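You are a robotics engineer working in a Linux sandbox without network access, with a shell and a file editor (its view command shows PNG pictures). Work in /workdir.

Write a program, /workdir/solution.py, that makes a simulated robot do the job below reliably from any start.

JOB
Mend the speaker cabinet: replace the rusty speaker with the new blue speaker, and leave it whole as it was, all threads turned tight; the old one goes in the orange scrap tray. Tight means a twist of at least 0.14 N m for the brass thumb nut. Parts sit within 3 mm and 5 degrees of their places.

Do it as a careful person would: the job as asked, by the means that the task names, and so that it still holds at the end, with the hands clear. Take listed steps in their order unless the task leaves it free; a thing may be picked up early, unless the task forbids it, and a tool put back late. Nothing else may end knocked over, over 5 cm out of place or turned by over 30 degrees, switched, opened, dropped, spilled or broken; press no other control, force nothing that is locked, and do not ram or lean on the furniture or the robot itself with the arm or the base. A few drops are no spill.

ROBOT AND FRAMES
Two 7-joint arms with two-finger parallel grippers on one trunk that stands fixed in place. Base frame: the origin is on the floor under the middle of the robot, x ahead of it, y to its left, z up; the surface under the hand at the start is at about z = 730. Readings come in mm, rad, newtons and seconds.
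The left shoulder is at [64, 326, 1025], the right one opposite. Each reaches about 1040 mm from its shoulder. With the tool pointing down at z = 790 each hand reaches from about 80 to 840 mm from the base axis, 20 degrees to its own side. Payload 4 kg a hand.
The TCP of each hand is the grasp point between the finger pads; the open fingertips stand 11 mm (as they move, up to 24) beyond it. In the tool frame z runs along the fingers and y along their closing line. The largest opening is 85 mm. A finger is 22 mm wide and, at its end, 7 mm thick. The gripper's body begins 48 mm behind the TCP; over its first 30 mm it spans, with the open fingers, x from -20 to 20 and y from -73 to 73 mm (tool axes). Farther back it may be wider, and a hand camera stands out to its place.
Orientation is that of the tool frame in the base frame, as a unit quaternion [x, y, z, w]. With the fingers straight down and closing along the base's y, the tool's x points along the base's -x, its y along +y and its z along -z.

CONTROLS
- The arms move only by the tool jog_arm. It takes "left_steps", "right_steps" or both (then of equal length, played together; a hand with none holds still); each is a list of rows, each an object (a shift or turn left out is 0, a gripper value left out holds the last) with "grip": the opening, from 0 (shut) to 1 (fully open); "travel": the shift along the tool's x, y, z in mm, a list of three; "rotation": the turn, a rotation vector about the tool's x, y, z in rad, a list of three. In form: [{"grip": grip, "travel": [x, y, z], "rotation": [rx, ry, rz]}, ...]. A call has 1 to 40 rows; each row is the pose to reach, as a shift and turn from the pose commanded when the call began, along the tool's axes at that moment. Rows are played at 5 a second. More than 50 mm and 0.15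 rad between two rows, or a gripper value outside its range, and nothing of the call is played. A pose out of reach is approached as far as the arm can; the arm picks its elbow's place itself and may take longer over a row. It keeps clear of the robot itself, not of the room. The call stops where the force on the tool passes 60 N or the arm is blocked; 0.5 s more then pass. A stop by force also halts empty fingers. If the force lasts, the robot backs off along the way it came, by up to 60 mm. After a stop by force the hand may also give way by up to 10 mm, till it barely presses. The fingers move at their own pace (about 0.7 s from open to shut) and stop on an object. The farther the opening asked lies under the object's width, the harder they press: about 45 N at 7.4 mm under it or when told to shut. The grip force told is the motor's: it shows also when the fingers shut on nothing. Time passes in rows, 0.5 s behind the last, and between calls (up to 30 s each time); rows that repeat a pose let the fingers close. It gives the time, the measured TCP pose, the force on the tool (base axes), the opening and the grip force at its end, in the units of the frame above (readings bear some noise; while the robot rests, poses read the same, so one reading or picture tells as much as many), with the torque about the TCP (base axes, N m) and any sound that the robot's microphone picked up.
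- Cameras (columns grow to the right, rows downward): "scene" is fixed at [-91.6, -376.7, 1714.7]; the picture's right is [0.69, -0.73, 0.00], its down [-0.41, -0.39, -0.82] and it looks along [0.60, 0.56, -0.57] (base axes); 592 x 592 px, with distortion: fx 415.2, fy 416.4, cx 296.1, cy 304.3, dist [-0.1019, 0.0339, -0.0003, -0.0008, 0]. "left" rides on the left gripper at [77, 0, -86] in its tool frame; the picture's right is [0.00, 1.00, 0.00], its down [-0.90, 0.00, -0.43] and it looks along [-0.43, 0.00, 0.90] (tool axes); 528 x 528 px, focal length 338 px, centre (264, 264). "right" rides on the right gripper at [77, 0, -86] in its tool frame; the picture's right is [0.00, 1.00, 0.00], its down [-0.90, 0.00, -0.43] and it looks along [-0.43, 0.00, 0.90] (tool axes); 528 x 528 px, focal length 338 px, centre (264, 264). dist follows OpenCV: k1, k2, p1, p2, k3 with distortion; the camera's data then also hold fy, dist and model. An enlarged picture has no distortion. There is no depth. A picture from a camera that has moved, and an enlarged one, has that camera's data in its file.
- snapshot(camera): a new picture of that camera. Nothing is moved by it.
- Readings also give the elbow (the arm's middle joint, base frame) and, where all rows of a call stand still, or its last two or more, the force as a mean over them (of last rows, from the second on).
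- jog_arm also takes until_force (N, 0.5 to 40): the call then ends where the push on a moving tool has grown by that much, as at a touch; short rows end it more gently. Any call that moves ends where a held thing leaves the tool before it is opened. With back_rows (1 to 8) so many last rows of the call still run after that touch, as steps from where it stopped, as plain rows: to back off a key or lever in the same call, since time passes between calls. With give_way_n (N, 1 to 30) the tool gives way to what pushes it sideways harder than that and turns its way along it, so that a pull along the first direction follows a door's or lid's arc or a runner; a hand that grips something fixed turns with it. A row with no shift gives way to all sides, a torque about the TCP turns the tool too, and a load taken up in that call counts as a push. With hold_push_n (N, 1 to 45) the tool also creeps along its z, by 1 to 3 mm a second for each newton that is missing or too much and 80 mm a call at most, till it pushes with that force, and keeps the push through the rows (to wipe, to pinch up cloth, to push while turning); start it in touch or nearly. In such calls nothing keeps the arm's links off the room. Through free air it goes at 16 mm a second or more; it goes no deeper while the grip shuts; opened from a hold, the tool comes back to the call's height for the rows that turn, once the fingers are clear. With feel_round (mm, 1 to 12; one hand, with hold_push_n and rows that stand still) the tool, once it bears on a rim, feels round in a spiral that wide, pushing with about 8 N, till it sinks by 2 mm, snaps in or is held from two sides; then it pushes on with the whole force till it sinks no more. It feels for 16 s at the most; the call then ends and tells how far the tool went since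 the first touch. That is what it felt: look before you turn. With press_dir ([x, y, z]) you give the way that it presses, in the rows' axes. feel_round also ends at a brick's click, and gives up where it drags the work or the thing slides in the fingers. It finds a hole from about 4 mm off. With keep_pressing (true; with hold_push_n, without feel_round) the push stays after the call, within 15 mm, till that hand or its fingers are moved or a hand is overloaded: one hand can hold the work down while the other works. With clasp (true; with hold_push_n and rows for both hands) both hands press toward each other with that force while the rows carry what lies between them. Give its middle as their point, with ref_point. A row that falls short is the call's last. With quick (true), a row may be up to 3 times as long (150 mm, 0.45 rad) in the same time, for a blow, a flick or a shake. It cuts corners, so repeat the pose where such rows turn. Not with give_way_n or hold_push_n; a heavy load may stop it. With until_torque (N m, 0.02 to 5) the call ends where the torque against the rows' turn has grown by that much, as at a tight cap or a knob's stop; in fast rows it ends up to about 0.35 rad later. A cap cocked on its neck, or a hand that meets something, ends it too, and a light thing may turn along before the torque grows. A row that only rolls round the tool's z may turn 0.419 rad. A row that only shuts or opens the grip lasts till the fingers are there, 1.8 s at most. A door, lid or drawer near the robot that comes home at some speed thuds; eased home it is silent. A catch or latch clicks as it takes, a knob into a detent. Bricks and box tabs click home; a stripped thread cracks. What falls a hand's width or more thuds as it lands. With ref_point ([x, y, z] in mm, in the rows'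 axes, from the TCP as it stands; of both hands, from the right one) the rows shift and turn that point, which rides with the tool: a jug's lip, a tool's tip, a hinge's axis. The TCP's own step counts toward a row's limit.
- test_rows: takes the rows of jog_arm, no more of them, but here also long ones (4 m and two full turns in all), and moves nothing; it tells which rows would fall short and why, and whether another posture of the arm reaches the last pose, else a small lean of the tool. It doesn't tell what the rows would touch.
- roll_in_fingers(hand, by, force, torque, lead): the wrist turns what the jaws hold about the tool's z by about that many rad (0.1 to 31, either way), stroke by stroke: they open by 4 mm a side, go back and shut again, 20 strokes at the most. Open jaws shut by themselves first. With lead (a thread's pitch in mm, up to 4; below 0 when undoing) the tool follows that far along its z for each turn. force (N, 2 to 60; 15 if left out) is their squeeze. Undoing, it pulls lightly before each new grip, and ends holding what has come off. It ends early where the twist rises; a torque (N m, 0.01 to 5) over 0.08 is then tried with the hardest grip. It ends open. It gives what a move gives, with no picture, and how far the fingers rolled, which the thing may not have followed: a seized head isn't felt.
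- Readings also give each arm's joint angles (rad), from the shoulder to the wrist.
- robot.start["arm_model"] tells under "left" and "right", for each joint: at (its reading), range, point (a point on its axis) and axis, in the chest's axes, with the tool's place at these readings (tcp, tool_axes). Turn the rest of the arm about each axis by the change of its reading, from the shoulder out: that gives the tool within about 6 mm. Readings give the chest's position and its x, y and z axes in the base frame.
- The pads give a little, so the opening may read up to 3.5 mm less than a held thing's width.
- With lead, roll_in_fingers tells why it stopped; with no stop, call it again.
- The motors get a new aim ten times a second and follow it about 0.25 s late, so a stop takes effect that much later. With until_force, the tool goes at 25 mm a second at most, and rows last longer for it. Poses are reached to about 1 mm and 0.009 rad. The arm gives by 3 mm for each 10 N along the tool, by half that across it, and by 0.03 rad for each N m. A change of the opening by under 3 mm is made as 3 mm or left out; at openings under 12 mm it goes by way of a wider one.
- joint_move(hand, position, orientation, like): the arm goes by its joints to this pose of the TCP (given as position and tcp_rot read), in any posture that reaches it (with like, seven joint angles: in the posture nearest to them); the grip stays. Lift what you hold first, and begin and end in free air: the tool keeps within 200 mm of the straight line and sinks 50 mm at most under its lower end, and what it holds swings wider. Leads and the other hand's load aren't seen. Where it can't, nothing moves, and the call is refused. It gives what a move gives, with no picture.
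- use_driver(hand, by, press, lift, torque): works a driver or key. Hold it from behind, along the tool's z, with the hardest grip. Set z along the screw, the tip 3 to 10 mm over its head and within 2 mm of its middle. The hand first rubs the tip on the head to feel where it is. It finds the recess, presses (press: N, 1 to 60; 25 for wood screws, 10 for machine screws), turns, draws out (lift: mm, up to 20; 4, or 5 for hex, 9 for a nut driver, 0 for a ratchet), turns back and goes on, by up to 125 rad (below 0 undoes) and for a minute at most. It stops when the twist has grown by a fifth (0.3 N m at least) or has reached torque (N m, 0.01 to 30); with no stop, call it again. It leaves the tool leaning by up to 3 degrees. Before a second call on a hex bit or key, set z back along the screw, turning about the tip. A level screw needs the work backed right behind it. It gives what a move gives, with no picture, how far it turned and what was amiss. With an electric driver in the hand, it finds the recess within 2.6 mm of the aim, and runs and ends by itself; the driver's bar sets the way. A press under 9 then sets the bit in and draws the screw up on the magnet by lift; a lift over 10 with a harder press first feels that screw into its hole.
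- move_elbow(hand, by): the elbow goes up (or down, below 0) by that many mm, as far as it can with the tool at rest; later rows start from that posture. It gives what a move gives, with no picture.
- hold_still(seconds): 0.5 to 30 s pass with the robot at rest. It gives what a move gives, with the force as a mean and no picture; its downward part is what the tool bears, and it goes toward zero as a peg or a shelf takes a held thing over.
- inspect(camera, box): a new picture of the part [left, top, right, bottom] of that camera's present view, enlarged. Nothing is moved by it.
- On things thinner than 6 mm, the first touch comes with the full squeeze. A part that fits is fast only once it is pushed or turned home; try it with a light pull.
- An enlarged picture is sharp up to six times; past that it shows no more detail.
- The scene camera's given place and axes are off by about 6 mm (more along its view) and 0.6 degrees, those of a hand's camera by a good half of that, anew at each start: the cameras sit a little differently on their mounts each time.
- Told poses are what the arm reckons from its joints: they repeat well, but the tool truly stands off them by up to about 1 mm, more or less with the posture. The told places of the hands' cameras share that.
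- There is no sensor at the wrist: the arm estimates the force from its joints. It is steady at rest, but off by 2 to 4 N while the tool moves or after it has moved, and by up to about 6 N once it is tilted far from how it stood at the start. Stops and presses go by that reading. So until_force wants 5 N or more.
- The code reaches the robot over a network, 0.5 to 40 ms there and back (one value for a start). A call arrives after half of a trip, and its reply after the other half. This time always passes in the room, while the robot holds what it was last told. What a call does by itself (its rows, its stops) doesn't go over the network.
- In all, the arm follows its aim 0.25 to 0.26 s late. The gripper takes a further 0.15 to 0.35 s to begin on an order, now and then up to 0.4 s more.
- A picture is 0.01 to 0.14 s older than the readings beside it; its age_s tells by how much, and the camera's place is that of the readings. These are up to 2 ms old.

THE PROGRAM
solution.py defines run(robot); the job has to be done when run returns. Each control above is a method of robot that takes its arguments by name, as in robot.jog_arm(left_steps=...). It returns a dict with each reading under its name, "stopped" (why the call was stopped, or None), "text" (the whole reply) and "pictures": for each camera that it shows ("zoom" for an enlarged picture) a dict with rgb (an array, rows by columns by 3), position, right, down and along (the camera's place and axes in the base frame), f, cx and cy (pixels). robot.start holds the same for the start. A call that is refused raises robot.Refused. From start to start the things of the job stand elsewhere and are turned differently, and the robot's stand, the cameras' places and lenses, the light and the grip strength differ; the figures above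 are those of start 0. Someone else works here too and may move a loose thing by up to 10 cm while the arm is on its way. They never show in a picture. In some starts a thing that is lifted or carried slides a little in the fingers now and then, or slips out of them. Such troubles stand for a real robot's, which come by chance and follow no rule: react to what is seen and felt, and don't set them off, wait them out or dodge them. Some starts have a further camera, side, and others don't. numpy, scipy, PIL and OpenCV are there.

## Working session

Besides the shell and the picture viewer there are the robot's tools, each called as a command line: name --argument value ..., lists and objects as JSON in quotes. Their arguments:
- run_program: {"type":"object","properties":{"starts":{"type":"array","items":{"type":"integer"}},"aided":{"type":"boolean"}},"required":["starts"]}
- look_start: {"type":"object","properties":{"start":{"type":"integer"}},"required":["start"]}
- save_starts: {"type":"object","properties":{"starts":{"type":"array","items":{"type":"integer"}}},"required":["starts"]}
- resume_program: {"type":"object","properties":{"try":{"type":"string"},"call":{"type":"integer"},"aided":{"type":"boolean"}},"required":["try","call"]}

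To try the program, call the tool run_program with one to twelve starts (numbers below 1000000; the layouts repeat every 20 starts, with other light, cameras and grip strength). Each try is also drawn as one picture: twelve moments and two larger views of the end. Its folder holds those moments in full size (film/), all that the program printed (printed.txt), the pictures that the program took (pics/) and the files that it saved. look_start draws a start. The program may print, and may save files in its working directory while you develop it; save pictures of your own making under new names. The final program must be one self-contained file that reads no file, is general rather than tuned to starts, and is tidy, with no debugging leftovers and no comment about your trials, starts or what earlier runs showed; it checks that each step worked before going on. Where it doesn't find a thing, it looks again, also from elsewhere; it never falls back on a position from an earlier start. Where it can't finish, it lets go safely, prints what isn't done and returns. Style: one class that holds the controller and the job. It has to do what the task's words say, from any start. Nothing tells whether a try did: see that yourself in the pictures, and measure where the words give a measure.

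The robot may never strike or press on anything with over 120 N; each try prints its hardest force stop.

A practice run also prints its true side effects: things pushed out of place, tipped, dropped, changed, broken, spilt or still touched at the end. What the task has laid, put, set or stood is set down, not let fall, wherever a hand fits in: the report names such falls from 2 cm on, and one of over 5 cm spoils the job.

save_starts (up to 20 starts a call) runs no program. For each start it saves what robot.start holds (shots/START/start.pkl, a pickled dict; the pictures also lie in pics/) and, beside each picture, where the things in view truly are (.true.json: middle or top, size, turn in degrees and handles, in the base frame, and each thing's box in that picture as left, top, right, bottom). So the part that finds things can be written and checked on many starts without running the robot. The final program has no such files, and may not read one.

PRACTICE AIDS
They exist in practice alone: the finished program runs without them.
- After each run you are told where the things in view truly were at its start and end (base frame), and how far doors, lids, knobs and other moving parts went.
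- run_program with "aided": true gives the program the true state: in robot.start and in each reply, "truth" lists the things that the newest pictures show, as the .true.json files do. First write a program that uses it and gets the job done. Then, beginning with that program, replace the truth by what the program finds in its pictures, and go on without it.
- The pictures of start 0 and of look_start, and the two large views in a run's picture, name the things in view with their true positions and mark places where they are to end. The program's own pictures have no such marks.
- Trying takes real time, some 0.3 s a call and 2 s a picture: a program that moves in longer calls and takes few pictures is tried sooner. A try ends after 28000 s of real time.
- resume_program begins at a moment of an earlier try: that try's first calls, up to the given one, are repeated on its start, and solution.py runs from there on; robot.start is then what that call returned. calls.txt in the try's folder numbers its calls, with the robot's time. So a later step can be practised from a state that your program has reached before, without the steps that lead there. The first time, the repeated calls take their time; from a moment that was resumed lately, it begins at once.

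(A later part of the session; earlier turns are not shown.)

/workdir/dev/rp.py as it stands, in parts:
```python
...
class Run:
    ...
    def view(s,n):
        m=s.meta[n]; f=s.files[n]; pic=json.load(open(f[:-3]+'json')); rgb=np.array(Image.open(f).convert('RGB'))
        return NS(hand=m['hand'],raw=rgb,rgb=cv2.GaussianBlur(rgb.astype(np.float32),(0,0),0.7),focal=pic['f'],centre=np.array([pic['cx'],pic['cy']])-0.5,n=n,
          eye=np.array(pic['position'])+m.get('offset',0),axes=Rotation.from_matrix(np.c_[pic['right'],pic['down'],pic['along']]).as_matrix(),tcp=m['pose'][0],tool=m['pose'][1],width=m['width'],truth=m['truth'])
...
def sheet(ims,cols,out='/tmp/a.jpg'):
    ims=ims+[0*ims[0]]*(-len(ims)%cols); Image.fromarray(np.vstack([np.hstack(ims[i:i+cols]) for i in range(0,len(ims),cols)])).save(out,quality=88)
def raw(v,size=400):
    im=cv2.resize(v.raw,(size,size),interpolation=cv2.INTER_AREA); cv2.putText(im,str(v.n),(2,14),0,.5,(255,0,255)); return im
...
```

run_program --starts '[122,123,124,126,127,128,129,130,131,132,133,135]'

```text
start 122: the program ran to its end; ended at 1541 s after 737 calls; force stops 0; side effects: none; picture: runs/015_start122/film.png
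truly, at the start (base frame, mm): new blue speaker middle [800.0, -152.0, 766.0], turned 5.0 degrees; brass thumb nut middle [632.0, 189.0, 774.0], turned -90.0 degrees; brass thumb nut middle [632.0, 91.0, 774.0], turned -90.0 degrees; brown back panel middle [681.0, 140.0, 818.0], turned -90.0 degrees; rusty speaker middle [681.0, 140.0, 782.0], turned -90.0 degrees; cab scrap top [568.0, -170.0, 746.0], turned -90.0 degrees; cream speaker cabinet middle [670.0, 140.0, 779.0], turned -90.0 degrees; speaker cabinet work board middle [646.0, 140.0, 744.0], turned -90.0 degrees; orange scrap tray middle [568.0, -170.0, 756.0], turned -90.0 degrees
truly, at the end (base frame, mm): new blue speaker middle [680.0, 139.0, 782.0], turned 0.0 degrees; brass thumb nut middle [631.0, 188.0, 774.0], turned 37.0 degrees; brass thumb nut middle [631.0, 90.0, 774.0], turned 30.0 degrees; brown back panel middle [680.0, 139.0, 818.0], turned -90.0 degrees; rusty speaker middle [568.0, -170.0, 770.0], turned -90.0 degrees; cab scrap top [568.0, -170.0, 746.0], turned -90.0 degrees; cream speaker cabinet middle [669.0, 139.0, 779.0], turned -90.0 degrees; speaker cabinet work board middle [645.0, 139.0, 744.0], turned -90.0 degrees
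The cabinet is mended.
t 1541.3

start 123: the program ran to its end; ended at 1544 s after 737 calls; force stops 0; side effects: none; picture: runs/015_start123/film.png
truly, at the start (base frame, mm): new blue speaker middle [744.0, -159.0, 766.0], turned 48.0 degrees; brass thumb nut middle [632.0, 189.0, 774.0], turned -90.0 degrees; brass thumb nut middle [632.0, 91.0, 774.0], turned -90.0 degrees; brown back panel middle [681.0, 140.0, 818.0], turned -90.0 degrees; rusty speaker middle [681.0, 140.0, 782.0], turned -90.0 degrees; cab scrap top [568.0, -170.0, 746.0], turned -90.0 degrees; orange scrap tray middle [568.0, -170.0, 756.0], turned -90.0 degrees; cream speaker cabinet middle [670.0, 140.0, 779.0], turned -90.0 degrees; speaker cabinet work board middle [646.0, 140.0, 744.0], turned -90.0 degrees; black power plug middle [840.0, -130.0, 736.0], turned 0.0 degrees; black power lead middle [861.0, -242.0, 733.0]
truly, at the end (base frame, mm): new blue speaker middle [681.0, 139.0, 782.0], turned 90.0 degrees; brass thumb nut middle [633.0, 187.0, 774.0], turned 37.0 degrees; brass thumb nut middle [632.0, 89.0, 774.0], turned 30.0 degrees; brown back panel middle [682.0, 138.0, 818.0], turned -90.0 degrees; rusty speaker middle [569.0, -171.0, 770.0], turned -90.0 degrees; cab scrap top [568.0, -170.0, 746.0], turned -90.0 degrees; cream speaker cabinet middle [671.0, 138.0, 779.0], turned -90.0 degrees; speaker cabinet work board middle [647.0, 139.0, 744.0], turned -90.0 degrees
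The cabinet is mended.
t 1543.5

start 124: the program ran to its end; ended at 1553 s after 741 calls; force stops 0; side effects: none; picture: runs/015_start124/film.png
truly, at the start (base frame, mm): new blue speaker middle [744.0, -128.0, 766.0], turned -31.0 degrees; brass thumb nut middle [632.0, 189.0, 774.0], turned -90.0 degrees; brass thumb nut middle [632.0, 91.0, 774.0], turned -90.0 degrees; brown back panel middle [681.0, 140.0, 818.0], turned -90.0 degrees; rusty speaker middle [681.0, 140.0, 782.0], turned -90.0 degrees; cab scrap top [568.0, -170.0, 746.0], turned -90.0 degrees; orange scrap tray middle [568.0, -170.0, 756.0], turned -90.0 degrees; cream speaker cabinet middle [670.0, 140.0, 779.0], turned -90.0 degrees; black power plug middle [840.0, -130.0, 736.0], turned 0.0 degrees; speaker cabinet work board middle [646.0, 140.0, 744.0], turned -90.0 degrees
truly, at the end (base frame, mm): new blue speaker middle [680.0, 139.0, 782.0], turned 1.0 degrees; brass thumb nut middle [631.0, 188.0, 774.0], turned 37.0 degrees; brass thumb nut middle [631.0, 90.0, 774.0], turned 30.0 degrees; brown back panel middle [680.0, 139.0, 818.0], turned -90.0 degrees; rusty speaker middle [567.0, -171.0, 770.0], turned -90.0 degrees; cab scrap top [568.0, -170.0, 746.0], turned -90.0 degrees; cream speaker cabinet middle [670.0, 139.0, 779.0], turned -90.0 degrees; speaker cabinet work board middle [646.0, 139.0, 744.0], turned -90.0 degrees
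The cabinet is mended.
t 1552.9

start 126: the program ran to its end; ended at 1563 s after 736 calls; force stops 0; side effects: none; picture: runs/015_start126/film.png
truly, at the start (base frame, mm): new blue speaker middle [736.0, -50.0, 766.0], turned -90.0 degrees; brass thumb nut middle [632.0, 239.0, 774.0], turned -90.0 degrees; brass thumb nut middle [632.0, 141.0, 774.0], turned -90.0 degrees; brown back panel middle [681.0, 190.0, 818.0], turned -90.0 degrees; rusty speaker middle [681.0, 190.0, 782.0], turned -90.0 degrees; cab scrap top [568.0, -120.0, 746.0], turned -90.0 degrees; orange scrap tray middle [568.0, -120.0, 756.0], turned -90.0 degrees; cream speaker cabinet middle [670.0, 190.0, 779.0], turned -90.0 degrees; speaker cabinet work board middle [646.0, 190.0, 744.0], turned -90.0 degrees
truly, at the end (base frame, mm): new blue speaker middle [680.0, 191.0, 782.0], turned -90.0 degrees; brass thumb nut middle [632.0, 239.0, 774.0], turned 41.0 degrees; brass thumb nut middle [632.0, 141.0, 774.0], turned 37.0 degrees; brown back panel middle [681.0, 190.0, 818.0], turned -90.0 degrees; rusty speaker middle [569.0, -120.0, 770.0], turned -90.0 degrees; cab scrap top [568.0, -120.0, 746.0], turned -90.0 degrees; cream speaker cabinet middle [670.0, 190.0, 779.0], turned -90.0 degrees; speaker cabinet work board middle [646.0, 190.0, 744.0], turned -90.0 degrees; orange scrap tray middle [568.0, -120.0, 756.0], turned -90.0 degrees
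The cabinet is mended.
t 1562.7

start 127: the program ran to its end; ended at 1770 s after 969 calls; force stops 0; side effects: none; picture: runs/015_start127/film.png
truly, at the start (base frame, mm): new blue speaker middle [760.0, -193.0, 766.0], turned 170.0 degrees; brass thumb nut middle [632.0, 139.0, 774.0], turned -90.0 degrees; brass thumb nut middle [632.0, 41.0, 774.0], turned -90.0 degrees; brown back panel middle [681.0, 90.0, 818.0], turned -90.0 degrees; rusty speaker middle [681.0, 90.0, 782.0], turned -90.0 degrees; cab scrap top [568.0, -220.0, 746.0], turned -90.0 degrees; orange scrap tray middle [568.0, -220.0, 756.0], turned -90.0 degrees
truly, at the end (base frame, mm): new blue speaker middle [680.0, 89.0, 782.0], turned 180.0 degrees; brass thumb nut middle [692.0, 425.0, 754.0], turned 72.0 degrees; brass thumb nut middle [729.0, 139.0, 774.0], turned 45.0 degrees; brass thumb nut middle [631.0, 41.0, 774.0], turned 25.0 degrees; brass thumb nut middle [690.0, 375.0, 754.0], turned -62.0 degrees; brown back panel middle [557.0, 380.0, 757.0], turned -90.0 degrees; rusty speaker middle [569.0, -219.0, 770.0], turned -90.0 degrees; cab scrap top [568.0, -220.0, 746.0], turned -90.0 degrees; cream speaker cabinet middle [669.0, 90.0, 779.0], turned -90.0 degrees; speaker cabinet work board middle [646.0, 90.0, 744.0], turned -90.0 degrees; purple jack plug middle [840.0, 372.0, 736.0], turned -180.0 degrees
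Setback: the new speaker slipped out of the fingers.
Setback: nut 2 has shifted in the fingers.
Setback: nut 2 has shifted in the fingers.
Setback: nut 2 has shifted in the fingers.
Setback: nut 2 is no longer where it was.
Setback: there is no room for nut 2.
Setback: there is no room for nut 2.
Setback: there is no room for nut 2.
Setback: there is no room for nut 2.
Setback: there is no room for nut 2.
Not done: turn nut 2 on tight; turn nut 1 on tight; see all nuts in their seats; snap the back panel on.
t 1769.8

start 128: the program ran to its end; ended at 1551 s after 738 calls; force stops 0; side effects: none; picture: runs/015_start128/film.png
truly, at the start (base frame, mm): new blue speaker middle [759.0, -155.0, 766.0], turned -79.0 degrees; brass thumb nut middle [632.0, 189.0, 774.0], turned -90.0 degrees; brass thumb nut middle [632.0, 91.0, 774.0], turned -90.0 degrees; brown back panel middle [681.0, 140.0, 818.0], turned -90.0 degrees; rusty speaker middle [681.0, 140.0, 782.0], turned -90.0 degrees; cab scrap top [568.0, -170.0, 746.0], turned -90.0 degrees; orange scrap tray middle [568.0, -170.0, 756.0], turned -90.0 degrees; cream speaker cabinet middle [670.0, 140.0, 779.0], turned -90.0 degrees; speaker cabinet work board middle [646.0, 140.0, 744.0], turned -90.0 degrees; black power plug middle [840.0, -129.0, 736.0], turned 0.0 degrees; black power lead middle [861.0, -241.0, 733.0]
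truly, at the end (base frame, mm): new blue speaker middle [681.0, 139.0, 782.0], turned -90.0 degrees; brass thumb nut middle [632.0, 188.0, 774.0], turned 39.0 degrees; brass thumb nut middle [632.0, 90.0, 774.0], turned 32.0 degrees; brown back panel middle [681.0, 139.0, 818.0], turned -90.0 degrees; rusty speaker middle [568.0, -170.0, 770.0], turned -90.0 degrees; cab scrap top [568.0, -170.0, 746.0], turned -90.0 degrees; cream speaker cabinet middle [670.0, 139.0, 779.0], turned -90.0 degrees; speaker cabinet work board middle [646.0, 140.0, 744.0], turned -90.0 degrees
The cabinet is mended.
t 1550.5

start 129: the program ran to its end; ended at 1759 s after 872 calls; force stops 0; side effects: none; picture: runs/015_start129/film.png
truly, at the start (base frame, mm): new blue speaker middle [741.0, -134.0, 766.0], turned -116.0 degrees; brass thumb nut middle [632.0, 189.0, 774.0], turned -90.0 degrees; brass thumb nut middle [632.0, 91.0, 774.0], turned -90.0 degrees; brown back panel middle [681.0, 140.0, 818.0], turned -90.0 degrees; rusty speaker middle [681.0, 140.0, 782.0], turned -90.0 degrees; cab scrap top [568.0, -170.0, 746.0], turned -90.0 degrees; orange scrap tray middle [568.0, -170.0, 756.0], turned -90.0 degrees; cream speaker cabinet middle [670.0, 140.0, 779.0], turned -90.0 degrees; speaker cabinet work board middle [646.0, 140.0, 744.0], turned -90.0 degrees; black power plug middle [840.0, -130.0, 736.0], turned 0.0 degrees
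truly, at the end (base frame, mm): new blue speaker middle [681.0, 138.0, 782.0], turned -90.0 degrees; brass thumb nut middle [632.0, 187.0, 774.0], turned 36.0 degrees; brass thumb nut middle [632.0, 89.0, 774.0], turned 30.0 degrees; brown back panel middle [681.0, 139.0, 818.0], turned -90.0 degrees; rusty speaker middle [568.0, -171.0, 770.0], turned -90.0 degrees; cab scrap top [568.0, -170.0, 746.0], turned -90.0 degrees; cream speaker cabinet middle [670.0, 139.0, 779.0], turned -90.0 degrees; speaker cabinet work board middle [646.0, 139.0, 744.0], turned -90.0 degrees
Setback: the fingers missed nut 2.
Setback: nut 2 is no longer where it was.
Setback: the fingers missed nut 2.
Setback: the fingers missed nut 2.
Setback: the fingers missed nut 2.
The cabinet is mended.
t 1758.7

start 130: the program ran to its end; ended at 1538 s after 896 calls; force stops 1, the hardest at 66 N; side effects: none; picture: runs/015_start130/film.png
truly, at the start (base frame, mm): new blue speaker middle [743.0, -79.0, 766.0], turned -17.0 degrees; brass thumb nut middle [632.0, 239.0, 774.0], turned -90.0 degrees; brass thumb nut middle [632.0, 141.0, 774.0], turned -90.0 degrees; brown back panel middle [681.0, 190.0, 818.0], turned -90.0 degrees; rusty speaker middle [681.0, 190.0, 782.0], turned -90.0 degrees; cab scrap top [568.0, -120.0, 746.0], turned -90.0 degrees; orange scrap tray middle [568.0, -120.0, 756.0], turned -90.0 degrees; cream speaker cabinet middle [670.0, 190.0, 779.0], turned -90.0 degrees; speaker cabinet work board middle [646.0, 190.0, 744.0], turned -90.0 degrees; purple jack plug middle [840.0, 472.0, 736.0], turned -180.0 degrees; black power plug middle [840.0, -79.0, 736.0], turned 0.0 degrees; black power lead middle [861.0, -191.0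, 733.0]
truly, at the end (base frame, mm): new blue speaker middle [684.0, 202.0, 791.0], turned -2.0 degrees; brass thumb nut middle [693.0, 525.0, 754.0], turned 88.0 degrees; brass thumb nut middle [634.0, 155.0, 780.0], turned 32.0 degrees; brown back panel middle [554.0, 482.0, 757.0], turned -90.0 degrees; rusty speaker middle [569.0, -120.0, 770.0], turned -90.0 degrees; cab scrap top [568.0, -120.0, 746.0], turned -90.0 degrees; cream speaker cabinet middle [673.0, 202.0, 789.0], turned -91.0 degrees; speaker cabinet work board middle [646.0, 190.0, 744.0], turned -90.0 degrees; orange scrap tray middle [568.0, -120.0, 756.0], turned -90.0 degrees
Setback: nut 3 slipped out of the fingers.
Setback: nut 3 slipped out of the fingers.
Setback: the arm was stopped on its way.
Setback: nut 3 lies out of the fingers' reach.
Setback: nut 3 is nowhere to be seen.
Not done: turn nut 3 on tight; turn nut 2 on tight; turn nut 1 on tight; see all nuts in their seats; snap the back panel on.
t 1538.5

start 131: the program ran to its end; ended at 1583 s after 766 calls; force stops 0; side effects: none; picture: runs/015_start131/film.png
truly, at the start (base frame, mm): new blue speaker middle [755.0, -169.0, 766.0], turned 72.0 degrees; brass thumb nut middle [632.0, 189.0, 774.0], turned -90.0 degrees; brass thumb nut middle [632.0, 91.0, 774.0], turned -90.0 degrees; brown back panel middle [681.0, 140.0, 818.0], turned -90.0 degrees; rusty speaker middle [681.0, 140.0, 782.0], turned -90.0 degrees; cab scrap top [568.0, -170.0, 746.0], turned -90.0 degrees; orange scrap tray middle [568.0, -170.0, 756.0], turned -90.0 degrees; cream speaker cabinet middle [670.0, 140.0, 779.0], turned -90.0 degrees; speaker cabinet work board middle [646.0, 140.0, 744.0], turned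 -90.0 degrees; black power plug middle [840.0, -130.0, 736.0], turned 0.0 degrees
truly, at the end (base frame, mm): new blue speaker middle [680.0, 139.0, 782.0], turned 90.0 degrees; brass thumb nut middle [631.0, 189.0, 774.0], turned 38.0 degrees; brass thumb nut middle [631.0, 91.0, 774.0], turned 29.0 degrees; brown back panel middle [680.0, 140.0, 818.0], turned -90.0 degrees; rusty speaker middle [568.0, -171.0, 770.0], turned -90.0 degrees; cab scrap top [568.0, -170.0, 746.0], turned -90.0 degrees; cream speaker cabinet middle [669.0, 140.0, 779.0], turned -90.0 degrees; speaker cabinet work board middle [646.0, 139.0, 744.0], turned -90.0 degrees
Setback: nut 3 slipped out of the fingers.
The cabinet is mended.
t 1582.8

start 132: the program ran to its end; ended at 1218 s after 685 calls; force stops 1, the hardest at 73 N; side effects: none; picture: runs/015_start132/film.png
truly, at the start (base frame, mm): new blue speaker middle [736.0, -100.0, 766.0], turned -90.0 degrees; brass thumb nut middle [632.0, 189.0, 774.0], turned -90.0 degrees; brass thumb nut middle [632.0, 91.0, 774.0], turned -90.0 degrees; brown back panel middle [681.0, 140.0, 818.0], turned -90.0 degrees; rusty speaker middle [681.0, 140.0, 782.0], turned -90.0 degrees; cab scrap top [568.0, -170.0, 746.0], turned -90.0 degrees; orange scrap tray middle [568.0, -170.0, 756.0], turned -90.0 degrees; cream speaker cabinet middle [670.0, 140.0, 779.0], turned -90.0 degrees; speaker cabinet work board middle [646.0, 140.0, 744.0], turned -90.0 degrees
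truly, at the end (base frame, mm): new blue speaker middle [712.0, 176.0, 791.0], turned -97.0 degrees; brass thumb nut middle [747.0, 499.0, 754.0], turned 79.0 degrees; brass thumb nut middle [810.0, 314.0, 751.0], turned 42.0 degrees; brass thumb nut middle [743.0, 448.0, 754.0], turned 75.0 degrees; brown back panel middle [608.0, 466.0, 757.0], turned -95.0 degrees; rusty speaker middle [568.0, -133.0, 770.0], turned -95.0 degrees; cab scrap top [568.0, -132.0, 746.0], turned -95.0 degrees; cream speaker cabinet middle [702.0, 178.0, 789.0], turned -97.0 degrees; speaker cabinet work board middle [673.0, 170.0, 744.0], turned -95.0 degrees; orange scrap tray middle [568.0, -132.0, 756.0], turned -95.0 degrees
Setback: nut 4 is no longer where it was.
Setback: the fingers missed nut 4.
Setback: the fingers missed nut 4.
Setback: the fingers missed nut 4.
Setback: nut 4 is no longer where it was.
Setback: nut 4 lies out of the fingers' reach.
Setback: nut 4 lies out of the fingers' reach.
Setback: the arm was stopped on its way.
Setback: the fingers met something on their way down.
Setback: the arm was stopped on its way.
Setback: the fingers met something on their way down.
Setback: nut 4 lies out of the fingers' reach.
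Not done: turn nut 4 on tight; turn nut 3 on tight; turn nut 2 on tight; turn nut 1 on tight; see all nuts in their seats; snap the back panel on.
t 1217.7

start 133: the program ran to its end; ended at 1427 s after 784 calls; force stops 0; side effects: none; picture: runs/015_start133/film.png
truly, at the start (base frame, mm): new blue speaker middle [763.0, -102.0, 766.0], turned 97.0 degrees; brass thumb nut middle [632.0, 189.0, 774.0], turned -90.0 degrees; brass thumb nut middle [632.0, 91.0, 774.0], turned -90.0 degrees; brown back panel middle [681.0, 140.0, 818.0], turned -90.0 degrees; rusty speaker middle [681.0, 140.0, 782.0], turned -90.0 degrees; cab scrap top [568.0, -170.0, 746.0], turned -90.0 degrees; orange scrap tray middle [568.0, -170.0, 756.0], turned -90.0 degrees; cream speaker cabinet middle [670.0, 140.0, 779.0], turned -90.0 degrees; speaker cabinet work board middle [646.0, 140.0, 744.0], turned -90.0 degrees
truly, at the end (base frame, mm): new blue speaker middle [680.0, 139.0, 782.0], turned 90.0 degrees; brass thumb nut middle [690.0, 474.0, 754.0], turned 84.0 degrees; brass thumb nut middle [631.0, 91.0, 774.0], turned 30.0 degrees; brown back panel middle [554.0, 429.0, 757.0], turned -90.0 degrees; rusty speaker middle [568.0, -170.0, 770.0], turned -90.0 degrees; cab scrap top [568.0, -170.0, 746.0], turned -90.0 degrees; cream speaker cabinet middle [669.0, 140.0, 779.0], turned -90.0 degrees; speaker cabinet work board middle [646.0, 140.0, 744.0], turned -90.0 degrees
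Setback: the fingers missed nut 3.
Setback: the fingers missed nut 3.
Setback: the fingers missed nut 3.
Setback: the fingers missed nut 3.
Setback: the fingers missed nut 3.
Setback: the fingers missed nut 3.
Setback: the fingers missed nut 3.
Setback: the fingers missed nut 3.
Setback: the fingers missed nut 3.
Setback: the fingers missed nut 3.
Setback: the fingers missed nut 3.
Setback: the fingers missed nut 3.
Setback: the fingers missed nut 3.
Setback: nut 3 lies out of the fingers' reach.
Not done: turn nut 3 on tight; turn nut 2 on tight; turn nut 1 on tight; see all nuts in their seats; snap the back panel on.
t 1426.8

start 135: the program ran to its end; ended at 1521 s after 739 calls; force stops 0; side effects: none; picture: runs/015_start135/film.png
truly, at the start (base frame, mm): new blue speaker middle [752.0, -31.0, 766.0], turned 100.0 degrees; brass thumb nut middle [632.0, 239.0, 774.0], turned -90.0 degrees; brass thumb nut middle [632.0, 141.0, 774.0], turned -90.0 degrees; brown back panel middle [681.0, 190.0, 818.0], turned -90.0 degrees; rusty speaker middle [681.0, 190.0, 782.0], turned -90.0 degrees; cab scrap top [568.0, -120.0, 746.0], turned -90.0 degrees; orange scrap tray middle [568.0, -120.0, 756.0], turned -90.0 degrees; cream speaker cabinet middle [670.0, 190.0, 779.0], turned -90.0 degrees; speaker cabinet work board middle [646.0, 190.0, 744.0], turned -90.0 degrees
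truly, at the end (base frame, mm): new blue speaker middle [681.0, 189.0, 782.0], turned 90.0 degrees; brass thumb nut middle [631.0, 238.0, 774.0], turned 42.0 degrees; brass thumb nut middle [631.0, 140.0, 774.0], turned 35.0 degrees; brown back panel middle [680.0, 189.0, 818.0], turned -90.0 degrees; rusty speaker middle [569.0, -121.0, 770.0], turned -90.0 degrees; cab scrap top [568.0, -120.0, 746.0], turned -90.0 degrees; cream speaker cabinet middle [669.0, 189.0, 779.0], turned -90.0 degrees; speaker cabinet work board middle [646.0, 189.0, 744.0], turned -90.0 degrees; orange scrap tray middle [568.0, -120.0, 756.0], turned -90.0 degrees
The cabinet is mended.
t 1520.9
```

```bash
cd /workdir/dev && cp ../solution.py sol_015.py && python an.py 015_start12; python an.py 015_start131; python an.py 015_start135
```

```text
015_start122 Tmax 0.37 short (-1.6, 2.0) s7:refine rusty speaker=0.64 s13:register cabinet=0.59
015_start123 Tmax 0.49 short (-0.9, 5.7) s13:register cabinet=0.6
015_start124 Tmax 0.37 short (-2.6, 1.1)
015_start126 Tmax 0.37 short (-0.9, 5.6)
  s11 c586 l jog_ 6 [730.2 140.2 800.1] [-56.7   0.2  -0.1] F [-5.6  2.8 11.6] T -0.04 w 17.9 {'hold_push_n': 8, 'feel_round': 3} ['the left tool went since the first touch: [-0.3, -0.8, -1.0]']
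015_start127 Tmax 0.37 short (-0.9, 12.6) s7:measure scrap tray=0.58 s8:register cabinet=0.63 s11:refine stud=0.5 s11:refine stud=0.55 s11:refine stud=0.5
  s8 c477 r jog_ 1 [678.3  89.9 842.9] [31.4 15.2  0. ] F [-2.   1.  -0.7] T 0.08 w 38.6  ['stopped in row 1 (right hand): the held thing left the tool; the commanded pose is now the measured one']
  s8 c478 r jog_ 1 [678.3  89.9 843.3] [31.4 15.2  0. ] F [-1.6  0.9  0.2] T 0.03 w 0.0  ['stopped in row 1 (right hand): the held thing left the tool; the commanded pose is now the measured one']
  s8 c478 RuntimeError: the new speaker slipped out of the fingers
  s11 c645 > refine nut 2 False [728.7  41.  813.4] lean 0.1 [649] 0.42
  s11 c645 RuntimeError: nut 2 has shifted in the fingers
  s11 c678 > refine nut 2 False [728.8  41.4 816. ] lean 0.3 [682] 0.43
  s11 c678 RuntimeError: nut 2 has shifted in the fingers
  s11 c711 > refine nut 2 False [728.1  42.2 811.5] lean 0.1 [715] 0.39
  s11 c711 RuntimeError: nut 2 has shifted in the fingers
  s11 c737 > refine nut 2 False [691.4 380.  753.7] lean 0.7 [739] 0.05
  s11 c737 RuntimeError: nut 2 is no longer where it was
  s11 c750 > measure nut 2 False [704.2 388.4 741.8] lean 87.5 [748, 752] 0.04 0.01 0.01 0.03 0.02 0.01 0.01 0.01
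  s11 c760 > measure nut 2 True [706.9 290.3 753.9] lean 179.8 head -14 [758, 762] 0.92 0.90 0.33 0.53 0.92 0.90 0.52 0.4
  s11 c764 > refine nut 2 True [706.6 290.3 753.9] lean 179.8 head -14 [766] 0.88
  s11 c779 > measure nut 2 True [690.  375.7 754.2] lean 179.9 head 169 [777, 781] 0.85 0.82 0.30 0.54 0.83 0.82 0.56 0.5
  s11 c783 > refine nut 2 True [690.1 375.6 754.2] lean 179.9 head 169 [785] 0.97
  s11 c788 RuntimeError: there is no room for nut 2
  s11 c805 > measure nut 2 True [689.7 374.8 754.1] lean 179.9 head 70 [803, 807] 0.85 0.90 0.35 0.51 0.89 0.90 0.52 0.51
  s11 c809 > refine nut 2 True [689.6 375.  754.1] lean 179.9 head 70 [811] 0.96
  s11 c823 > measure nut 2 True [690.1 375.5 754.2] lean 179.9 head -137 [822, 825] 0.90 0.89 0.44 0.60 0.91 0.89 0.46 0.
  s11 c827 > refine nut 2 True [690.2 375.6 754.2] lean 179.9 head -137 [829] 0.95
  s11 c832 RuntimeError: there is no room for nut 2
  s11 c847 > measure nut 2 True [690.2 375.5 754.1] lean 179.9 head -89 [845, 849] 0.83 0.88 0.33 0.51 0.86 0.88 0.48 0.5
  s11 c851 > refine nut 2 True [690.1 375.5 754.1] lean 179.9 head -89 [853] 0.97
  s11 c865 > measure nut 2 True [689.9 376.  754. ] lean 179.6 head -84 [864, 867] 0.89 0.88 0.40 0.57 0.87 0.88 0.46 0.5
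  s11 c869 > refine nut 2 True [689.5 376.  754. ] lean 179.6 head -84 [871] 0.92
  s11 c883 > measure nut 2 True [689.9 376.  754.3] lean 179.7 head -87 [882, 885] 0.90 0.89 0.41 0.58 0.88 0.89 0.43 0.5
  s11 c887 > refine nut 2 True [690.1 375.8 754.3] lean 179.7 head -87 [889] 0.95
  s11 c892 RuntimeError: there is no room for nut 2
  s11 c907 > measure nut 2 True [690.1 375.7 754.3] lean 179.8 head -92 [905, 909] 0.88 0.89 0.36 0.52 0.90 0.89 0.58 0.5
  s11 c912 > refine nut 2 True [689.9 375.2 754.3] lean 179.8 head -92 [914] 0.94
  s11 c917 RuntimeError: there is no room for nut 2
  s11 c932 > measure nut 2 True [689.6 376.2 754. ] lean 179.4 head 88 [930, 934] 0.85 0.83 0.38 0.51 0.88 0.83 0.50 0.51
  s11 c936 > refine nut 2 True [689.3 376.1 754. ] lean 179.4 head 88 [938] 0.89
  s11 c950 > measure nut 2 True [690.  375.5 754.2] lean 179.7 head 114 [949, 952] 0.90 0.88 0.38 0.52 0.92 0.88 0.40 0.5
  s11 c954 > refine nut 2 True [690.3 375.7 754.2] lean 179.7 head 114 [956] 0.96
  s11 c959 RuntimeError: there is no room for nut 2
015_start128 Tmax 0.38 short (-1.6, 0.3)
015_start129 Tmax 0.54 short (-1.8, 6.2) s11:refine nut 2=0.58 s11:measure nut 2=0.55 s11:measure nut 2=0.49 s11:refine nut 2=0.6 s11:measure nut 2=0.61 s11:refine nut 2=0.56 s11:measure nut 2=0.63 s11:refine nut 2=0.46
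  s10 c523 l jog_ 6 [729.5 188.7 802.6] [-51.9   0.4  -0.5] F [ 0.  -1.6  2.2] T -0.20 w 18.1 {'hold_push_n': 8, 'feel_round': 3} ['the left tool went since the first touch: [-1.2, 2.2, -8.1]', 'stopped in row 6 (left han
  s11 c572 > measure nut 2 True [682.5 417.4 761.5] lean 89.0 head 123 [570, 574] 0.55 0.67 0.49 0.57 0.51 0.59 0.48 0.50
  s11 c577 > refine nut 2 True [683.3 417.4 761.5] lean 89.0 head 124 [579] 0.58
  s11 c581 RuntimeError: the fingers missed nut 2
  s11 c593 > measure nut 2 True [693.9 422.6 754.6] lean 84.4 head 140 [591, 595] 0.54 0.53 0.55 0.47 0.44 0.46 0.48 0.46
  s11 c597 > refine nut 2 False [692.  424.4 754.6] lean 84.4 [599] 0.45
  s11 c597 RuntimeError: nut 2 is no longer where it was
  s11 c612 > measure nut 2 True [708.8 432.4 754.6] lean 86.8 head 179 [610, 614] 0.49 0.40 0.48 0.49 0.44 0.49 0.44 0.40
  s11 c616 > refine nut 2 True [708.7 432.3 754.6] lean 86.8 head 179 [618] 0.60
  s11 c620 RuntimeError: the fingers missed nut 2
  s11 c632 > measure nut 2 True [700.1 446.9 763.3] lean 92.5 head 61 [630, 634] 0.57 0.61 0.47 0.53 0.48 0.58 0.53 0.53
  s11 c636 > refine nut 2 True [699.  447.  763.3] lean 92.5 head 61 [638] 0.56
  s11 c640 RuntimeError: the fingers missed nut 2
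  s11 c651 > measure nut 2 True [704.9 460.3 776. ] lean 85.9 head 43 [649, 653] 0.56 0.49 0.53 0.63 0.57 0.50 0.52 0.53
  s11 c655 > refine nut 2 True [704.5 460.1 776. ] lean 85.9 head 44 [657] 0.46
  s11 c659 RuntimeError: the fingers missed nut 2
  s11 c670 > measure nut 2 False [693.9 473.2 758.5] lean 1.8 [668, 672] 0.85 0.78 0.55 0.49 0.49 0.49 0.66 0.78
  s11 c680 > measure nut 2 True [753.4 407.1 752.3] lean 91.1 head 158 [678, 682] 0.82 0.75 0.62 0.75 0.82 0.75 0.63 0.57
  s11 c685 > refine nut 2 True [753.  407.1 752.3] lean 91.1 head 158 [687] 0.96
015_start131 Tmax 0.38 short (-0.9, 0.3) s2:measure back panel=0.65 s13:register cabinet=0.62 s14:measure back panel=0.61
  s5 c271 l jog_ 5 [729.2 192.3 861.5] [133.5   0.1   0. ] F [ 1.4 -1.   0.4] T -0.17 w 0.0  ['stopped in row 1 (left hand): the held thing left the tool; the commanded pose is now the measured one']
  s5 c271 RuntimeError: nut 3 slipped out of the fingers
015_start135 Tmax 0.3 short (-0.7, 0.6)
```

```bash
cd /workdir/dev && for s in 130 132 133; do python an.py 015_start$s | cut -c1-170 | sed 's/\] [0-9. ]*$/]/' | head -48; done
```

```text
015_start130 Tmax 1.38 short (-1.5, 8.0) s10:measure nut 3=0.47
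  s5 c266 l jog_ 1 [730.1 239.6 860.3] [137.3  -0.    0.1] F [2.9 0.  1.5] T 0.26 w 4.9  ['stopped in row 1 (left hand): the held thing left the tool; the commanded pose 
  s5 c266 RuntimeError: nut 3 slipped out of the fingers
  s5 c276 > measure nut 3 True [744.3 246.5 767.7] lean 91.8 head 32 [275, 278]
  s5 c282 > refine nut 3 True [744.2 246.5 767.7] lean 91.8 head 32 [284]
  s5 c299 > measure nut 3 True [691.4 424.5 751.3] lean 90.8 head 39 [297, 301]
  s5 c304 > refine nut 3 True [691.4 424.7 751.3] lean 90.8 head 39 [306]
  s5 c319 > measure nut 3 True [692.2 425.4 751.5] lean 90.8 head 58 [317, 321]
  s5 c324 > refine nut 3 True [692.3 425.4 751.5] lean 90.8 head 58 [326]
  s10 c575 l jog_ 4 [721.8 271.7 861.5] [-44.7   0.1   0. ] F [-0.5 -2.1  1.2] T 0.03 w 0.0  ['stopped in row 4 (left hand): the held thing left the tool; the commanded p
  s10 c575 RuntimeError: nut 3 slipped out of the fingers
  s10 c584 > measure nut 3 False [715.4 272.  779.4] lean 79.8 [583, 586]
  s10 c593 > measure nut 3 False [731.7 236.2 760.6] lean 97.2 [592, 595]
  s10 c606 > measure nut 3 False [593.8 291.9 780.8] lean 88.5 [603, 608]
  s10 c606 > measure nut 3 False [593.8 291.9 780.8] lean 88.5 [603, 608]
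  s10 c617 > measure nut 3 False [585.9 291.1 798.6] lean 88.0 [616, 619]
  s10 c627 > measure nut 3 False [729.6 140.3 750.7] lean 178.7 [626, 629]
  s10 c636 > measure nut 3 False [769.8  88.7 787.3] lean 89.2 [635, 638]
  s10 c649 > measure nut 3 True [660.7 329.3 751.3] lean 89.7 head -73 [646, 651]
  s10 c654 l jog_20 [679.1 312.8 855.4] [119.3  19.4  -0.3] F [-1.1 -3.5 -1.1] T 0.07 w 34.3  ['stopped in row 3 (left hand): the held thing left the tool; the commanded 
  s10 c657 l jog_ 2 [666.7 336.4 850.7] [-93.9  15.9   0.1] F [-2.1 -1.4  6.2] T 0.05 w 32.7  ['stopped in row 2 (left hand): the force on the tool passed its limit at 66
  s10 c657 RuntimeError: the arm was stopped on its way
  s10 c667 > measure nut 3 False [655.7 333.8 743.6] lean 178.7 [666, 669]
  s10 c677 > measure nut 3 False [597.8 301.9 789.9] lean 93.6 [676, 679]
  s10 c688 > measure nut 3 False [587.3 312.8 753.2] lean 96.9 [686, 690]
  s10 c697 > measure nut 3 False [587.3 312.8 753.2] lean 96.9 [686, 690]
  s10 c704 > measure nut 3 False [586.2 322.5 787.9] lean 86.4 [702, 706]
  s10 c728 > measure nut 3 False [586.2 322.5 787.9] lean 86.4 [702, 706]
  s10 c728 > measure nut 3 False [586.2 322.5 787.9] lean 86.4 [702, 706]
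  s10 c752 > measure nut 3 True [584.5  63.1 765.9] lean 87.0 head 88 [751, 754]
  s10 c752 RuntimeError: nut 3 lies out of the fingers' reach
  s10 c759 > measure nut 3 False [592.8  69.3 750.7] lean 99.0 [751, 754]
  s10 c770 > measure nut 3 False [590.5  72.5 742.9] lean 91.1 [768, 772]
  s10 c780 > measure nut 3 False [587.4  69.4 748.8] lean 85.7 [778, 782]
  s10 c786 > measure nut 3 False [587.4  69.4 748.8] lean 85.7 [778, 782]
  s10 c793 > measure nut 3 False [593.7 314.5 775.2] lean 77.6 [791, 795]
  s10 c811 > measure nut 3 False [ 626.2 -173.7  775.4] lean 93.6 [810, 813]
  s10 c823 > measure nut 3 False [ 566.2 -113.8  769.7] lean 85.6 [822, 825]
  s10 c829 > measure nut 3 False [ 566.2 -113.8  769.7] lean 85.6 [822, 825]
  s10 c829 > measure nut 3 False [ 566.2 -113.8  769.7] lean 85.6 [822, 825]
  s10 c832 > measure nut 3 False [ 566.2 -113.8  769.7] lean 85.6 [822, 825]
  s10 c832 > measure nut 3 False [ 566.2 -113.8  769.7] lean 85.6 [822, 825]
  s10 c835 > measure nut 3 False [ 566.2 -113.8  769.7] lean 85.6 [822, 825]
  s10 c835 > measure nut 3 False [ 566.2 -113.8  769.7] lean 85.6 [822, 825]
  s10 c853 > measure nut 3 False [595.  295.9 753.3] lean 94.9 [850, 855]
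  s10 c853 > measure nut 3 False [595.  295.9 753.3] lean 94.9 [850, 855]
  s10 c868 > measure nut 3 False [595.  295.9 753.3] lean 94.9 [850, 855]
  s10 c889 LookupError: nut 3 is nowhere to be seen
015_start132 Tmax 1.37 short (-6.5, 15.3) s9:measure nut 4=0.5 s9:refine nut 4=0.46 s9:measure nut 4=0.56 s9:measure nut 4=0.56 s9:measure nut 4=0.61 s9:measure nut 4=0.6
  s9 c443 > refine nut 4 False [690.7 324.3 754.5] lean 0.5 [445]
  s9 c443 RuntimeError: nut 4 is no longer where it was
  s9 c458 > measure nut 4 True [697.8 309.2 753.6] lean 91.2 head 118 [454, 460]
  s9 c462 > refine nut 4 True [697.1 310.1 753.6] lean 91.2 head 118 [464]
  s9 c466 RuntimeError: the fingers missed nut 4
  s9 c480 > measure nut 4 True [691.6 310.7 752. ] lean 92.9 head 178 [476, 482]
  s9 c486 > refine nut 4 True [692.3 310.2 752. ] lean 92.9 head 177 [488]
  s9 c490 RuntimeError: the fingers missed nut 4
  s9 c504 > measure nut 4 True [690.4 302.  745.8] lean 90.1 head 177 [500, 506]
  s9 c523 > measure nut 4 True [698.2 294.  753.9] lean 90.8 head -17 [519, 525]
  s9 c527 > refine nut 4 True [698.7 294.3 753.9] lean 90.8 head -18 [529]
  s9 c531 RuntimeError: the fingers missed nut 4
  s9 c542 > measure nut 4 True [713.  281.7 751.8] lean 87.1 head 79 [541, 544]
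  s9 c549 > refine nut 4 False [712.6 281.7 751.8] lean 87.1 [551]
  s9 c549 RuntimeError: nut 4 is no longer where it was
  s9 c562 > measure nut 4 True [724.8 275.8 745.8] lean 97.6 head 80 [561, 564]
  s9 c562 RuntimeError: nut 4 lies out of the fingers' reach
  s9 c573 > measure nut 4 True [742.1 272.4 755.8] lean 89.1 head 39 [572, 575]
  s9 c573 RuntimeError: nut 4 lies out of the fingers' reach
  s9 c584 > measure nut 4 True [755.7 286.6 751.6] lean 87.1 head -42 [583, 586]
  s9 c589 l jog_13 [747.7 288.4 859. ] [-78.5  20.1   0.4] F [-2.1  1.6  0.4] T 0.16 w 0.0  ['stopped in row 11 (left hand): the held thing left the tool; the commanded p
  s9 c591 l jog_ 2 [763.3 294.2 853.2] [-93.6  15.    1.5] F [-3.4 -0.6  2.1] T 0.20 w 0.0  ['stopped in row 2 (left hand): the force on the tool passed its limit at 73 N
  s9 c591 RuntimeError: the arm was stopped on its way
  s9 c601 > measure nut 4 True [755.9 285.4 756.4] lean 87.1 head -100 [600, 603]
  s9 c619 > measure nut 4 True [766.9 292.4 765.8] lean 96.9 head -97 [615, 621]
  s9 c622 l jog_ 1 [763.1 282.8 852.7] [76.4  0.1 -0.1] F [-0.5  0.  -2. ] T 0.02 w 30.4  ['stopped in row 1 (left hand): the held thing left the tool; the commanded pose
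  s9 c625 > refine nut 4 True [767.  292.  765.8] lean 96.9 head -90 [627]
  s9 c629 RuntimeError: the fingers met something on their way down
  s9 c639 > measure nut 4 True [779.6 288.2 752.8] lean 88.4 head -96 [637, 641]
  s9 c643 l jog_ 1 [762.8 280.4 851.9] [76.6 -0.2  0.6] F [-3.1 -1.3 -0.5] T 0.10 w 34.6  ['stopped in row 1 (left hand): the held thing left the tool; the commanded pose
  s9 c647 l jog_ 2 [783.8 301.1 855.1] [-76.4  15.3   1.4] F [-1.9  2.4  3.1] T 0.10 w 32.6  ['stopped in row 2 (left hand): the arm was blocked (hand on something outsid
  s9 c647 RuntimeError: the arm was stopped on its way
  s9 c657 > measure nut 4 True [767.6 286.4 750.3] lean 84.0 head 79 [656, 659]
  s9 c661 > refine nut 4 True [766.6 284.3 750.3] lean 84.0 head 81 [663]
  s9 c665 RuntimeError: the fingers met something on their way down
  s9 c678 > measure nut 4 True [778.7 275.8 753.7] lean 106.9 head 81 [675, 680]
  s9 c678 RuntimeError: nut 4 lies out of the fingers' reach
015_start133 Tmax 0.35 short (-0.9, 0.7) s10:refine nut 3=0.53 s10:measure nut 3=0.65 s10:refine nut 3=0.5 s10:refine nut 3=0.5 s10:measure nut 3=0.65 s10:refine nut 3=0.
  s10 c503 > measure nut 3 True [678.9 368.3 752.5] lean 92.3 head -177 [501, 505]
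  s10 c507 > refine nut 3 True [679.3 368.  752.5] lean 92.3 head -177 [509]
  s10 c511 RuntimeError: the fingers missed nut 3
  s10 c523 > measure nut 3 True [687.5 358.7 760.1] lean 90.5 head 121 [521, 525]
  s10 c527 > refine nut 3 True [687.2 358.6 760.1] lean 90.5 head 120 [529]
  s10 c531 RuntimeError: the fingers missed nut 3
  s10 c543 > measure nut 3 True [685.6 360.1 752.3] lean 94.3 head 21 [541, 545]
  s10 c547 > refine nut 3 True [685.9 360.9 752.3] lean 94.3 head 24 [549]
  s10 c551 RuntimeError: the fingers missed nut 3
  s10 c563 > measure nut 3 True [692.8 351.8 752.7] lean 91.1 head 122 [561, 565]
  s10 c567 > refine nut 3 True [692.3 352.4 752.7] lean 91.1 head 123 [569]
  s10 c571 RuntimeError: the fingers missed nut 3
  s10 c583 > measure nut 3 True [702.5 338.2 753. ] lean 92.3 head -119 [581, 585]
  s10 c588 > refine nut 3 True [703.2 339.2 753. ] lean 92.3 head -122 [590]
  s10 c592 RuntimeError: the fingers missed nut 3
  s10 c604 > measure nut 3 True [717.  337.3 768.8] lean 93.6 head 80 [602, 606]
  s10 c608 > refine nut 3 True [716.5 335.8 768.8] lean 93.6 head 76 [610]
  s10 c612 RuntimeError: the fingers missed nut 3
  s10 c623 > measure nut 3 True [726.4 323.3 751.2] lean 87.4 head 163 [621, 625]
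  s10 c628 > refine nut 3 True [726.2 323.6 751.2] lean 87.4 head 160 [630]
  s10 c632 RuntimeError: the fingers missed nut 3
  s10 c646 > measure nut 3 True [726.9 309.  747.5] lean 91.9 head 102 [642, 648]
  s10 c650 > refine nut 3 True [727.4 308.9 747.5] lean 91.9 head 104 [652]
  s10 c654 RuntimeError: the fingers missed nut 3
  s10 c668 > measure nut 3 True [724.9 303.2 752.5] lean 92.6 head -20 [664, 670]
  s10 c672 > refine nut 3 True [724.8 302.  752.5] lean 92.6 head -21 [674]
  s10 c676 RuntimeError: the fingers missed nut 3
  s10 c690 > measure nut 3 True [726.4 293.3 762.1] lean 87.0 head 164 [686, 692]
  s10 c697 > refine nut 3 True [726.2 292.4 762.1] lean 87.0 head 164 [699]
  s10 c701 RuntimeError: the fingers missed nut 3
  s10 c712 > measure nut 3 True [722.7 301.8 754.6] lean 86.1 head 180 [711, 714]
  s10 c716 > refine nut 3 True [722.8 303.  754.6] lean 86.1 head -178 [718]
  s10 c720 RuntimeError: the fingers missed nut 3
  s10 c734 > measure nut 3 True [725.7 287.3 754.8] lean 98.9 head 97 [730, 736]
  s10 c740 > refine nut 3 True [726.1 287.1 754.8] lean 98.9 head 93 [742]
  s10 c744 RuntimeError: the fingers missed nut 3
  s10 c755 > measure nut 3 True [726.6 285.8 763.5] lean 89.2 head 120 [754, 757]
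  s10 c762 > refine nut 3 True [728.  283.6 763.5] lean 89.2 head 120 [764]
  s10 c766 RuntimeError: the fingers missed nut 3
  s10 c777 > measure nut 3 True [727.9 277.3 755.6] lean 90.9 head -79 [775, 779]
  s10 c777 RuntimeError: nut 3 lies out of the fingers' reach
```

```bash
cd /workdir/dev && python - <<'EOF'
from rp import *
ims=[]
for name,ns in (('015_start133',(501,505,521)),('015_start129',(570,668,672,678,682)),('015_start130',(583,586,589,592,646,651)),('015_start127',(649,739,755,758,777,803))):
    r=Run(name)
    for n in ns:
        n=min(r.meta,key=lambda k:abs(k-n)); ims.append(raw(r.view(n),260))
sheet(ims,5)
EOF
awk '$1>=649 && $1<=660' ../runs/015_start130/log.txt | cut -c1-330; awk '$1>=584 && $1<=593' ../runs/015_start132/log.txt | cut -c1-330
```

```text
 649 1207.9 l jog_ 1 [680.2 311.3 809.7] [140.   19.9  -0.1] F [-0.6 -3.   1.1] T 0.00 w 85.3 q [ 0.6  0.5  1.7 -2.4]  
 652 1211.8 l jog_ 1 [679.5 307.8 810.6] [141.2  19.4   0.7] F [-1.2 -9.2  4.2] T 1.11 w 37.5 q [ 0.6  0.5  1.7 -2.4]  
 653 1213.4 l jog_ 2 [680.8 311.4 850.7] [141.2  19.5   0.5] F [ 2.  -2.9 -6.9] T 1.38 w 34.3 q [ 0.6  0.5  1.8 -2.4]  
 654 1214.9 l jog_20 [679.1 312.8 855.4] [119.3  19.4  -0.3] F [-1.1 -3.5 -1.1] T 0.07 w 34.3 q [ 0.6  0.7  1.5 -2.1]  ['stopped in row 3 (left hand): the held thing left the tool; the commanded pose is now the measured one']
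 655 1219.5 l jog_20 [662.2 328.  852.6] [-27.5  16.4   0.1] F [ 1.6 -4.4  2.1] T 0.21 w 34.8 q [-0.4  1.5  0.7  0.4]  
 656 1221.8 l jog_ 9 [662.  335.9 851.5] [-93.2  15.2  -0.1] F [ 0.9 -1.6  1. ] T 0.12 w 34.3 q [-0.7  1.1  1.2  1.5]  
 657 1223.0 l jog_ 2 [666.7 336.4 850.7] [-93.9  15.9   0.1] F [-2.1 -1.4  6.2] T 0.05 w 32.7 q [-0.7  1.1  1.2  1.5]  ['stopped in row 2 (left hand): the force on the tool passed its limit at 66 N (the readings are from after the stop); the commanded pose is now the measured one']
 658 1224.9 l jog_ 1 [666.6 336.6 851.2] [-93.9  15.9   0.1] F [ 1.  -3.   1.2] T 0.11 w 44.3 q [-0.7  1.1  1.2  1.5]  
 659 1225.8 l jog_ 2 [667.1 336.  888.3] [-94.1  15.9   0.2] F [-1. -4.  1.] T 0.30 w 44.3 q [-0.7  1.   1.3  1.5]  
 660 1228.6 l jog_11 [520.8 219.9 998.8] [-13.3   0.2   0. ] F [-1.3 -2.8  0.1] T 0.24 w 44.3 q [-0.3  1.5  1.3 -0.1]  
 584 1072.0 l jog_ 6 [697.  276.5 812.3] [-4.5 40.   0.1] F [-2.   0.9 -1.7] T -0.10 w 85.1 q [ 0.1  1.9 -0.2 -0.2]  
 587 1076.2 l jog_ 1 [695.1 260.2 813.7] [-3.2 40.4 -0.2] F [ -5.9 -16.9  -0.9] T 1.37 w 13.4 q [ 0.1  1.9 -0.2 -0.2]  
 588 1077.3 l jog_ 2 [696.4 279.1 845. ] [-5.  39.8  2.3] F [  0.4   2.3 -16.2] T 0.17 w 14.1 q [ 0.1  1.9 -0.1 -0.2]  
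 589 1080.0 l jog_13 [747.7 288.4 859. ] [-78.5  20.1   0.4] F [-2.1  1.6  0.4] T 0.16 w 0.0 q [-1.   0.8  1.3  1.2]  ['stopped in row 11 (left hand): the held thing left the tool; the commanded pose is now the measured one']
 590 1081.2 l jog_ 3 [757.2 291.3 855. ] [-93.5  15.2  -0.4] F [-1.4 -2.3  0.1] T 0.19 w 0.0 q [-0.9  0.4  1.6  1.5]  
 591 1082.3 l jog_ 2 [763.3 294.2 853.2] [-93.6  15.    1.5] F [-3.4 -0.6  2.1] T 0.20 w 0.0 q [-0.9  0.5  1.5  1.5]  ['stopped in row 2 (left hand): the force on the tool passed its limit at 73 N (the readings are from after the stop); the commanded pose is now the measured one']
 592 1083.9 l jog_ 1 [763.3 294.5 853.6] [-93.6  15.2   1.7] F [-1.6 -0.9  1.8] T 0.18 w 12.2 q [-0.9  0.5  1.5  1.5]  
 593 1084.8 l jog_ 2 [762.6 292.7 890.8] [-93.6  15.1   1.6] F [-1.3 -1.  -1.5] T 0.21 w 12.2 q [-0.9  0.4  1.6  1.5]  
```

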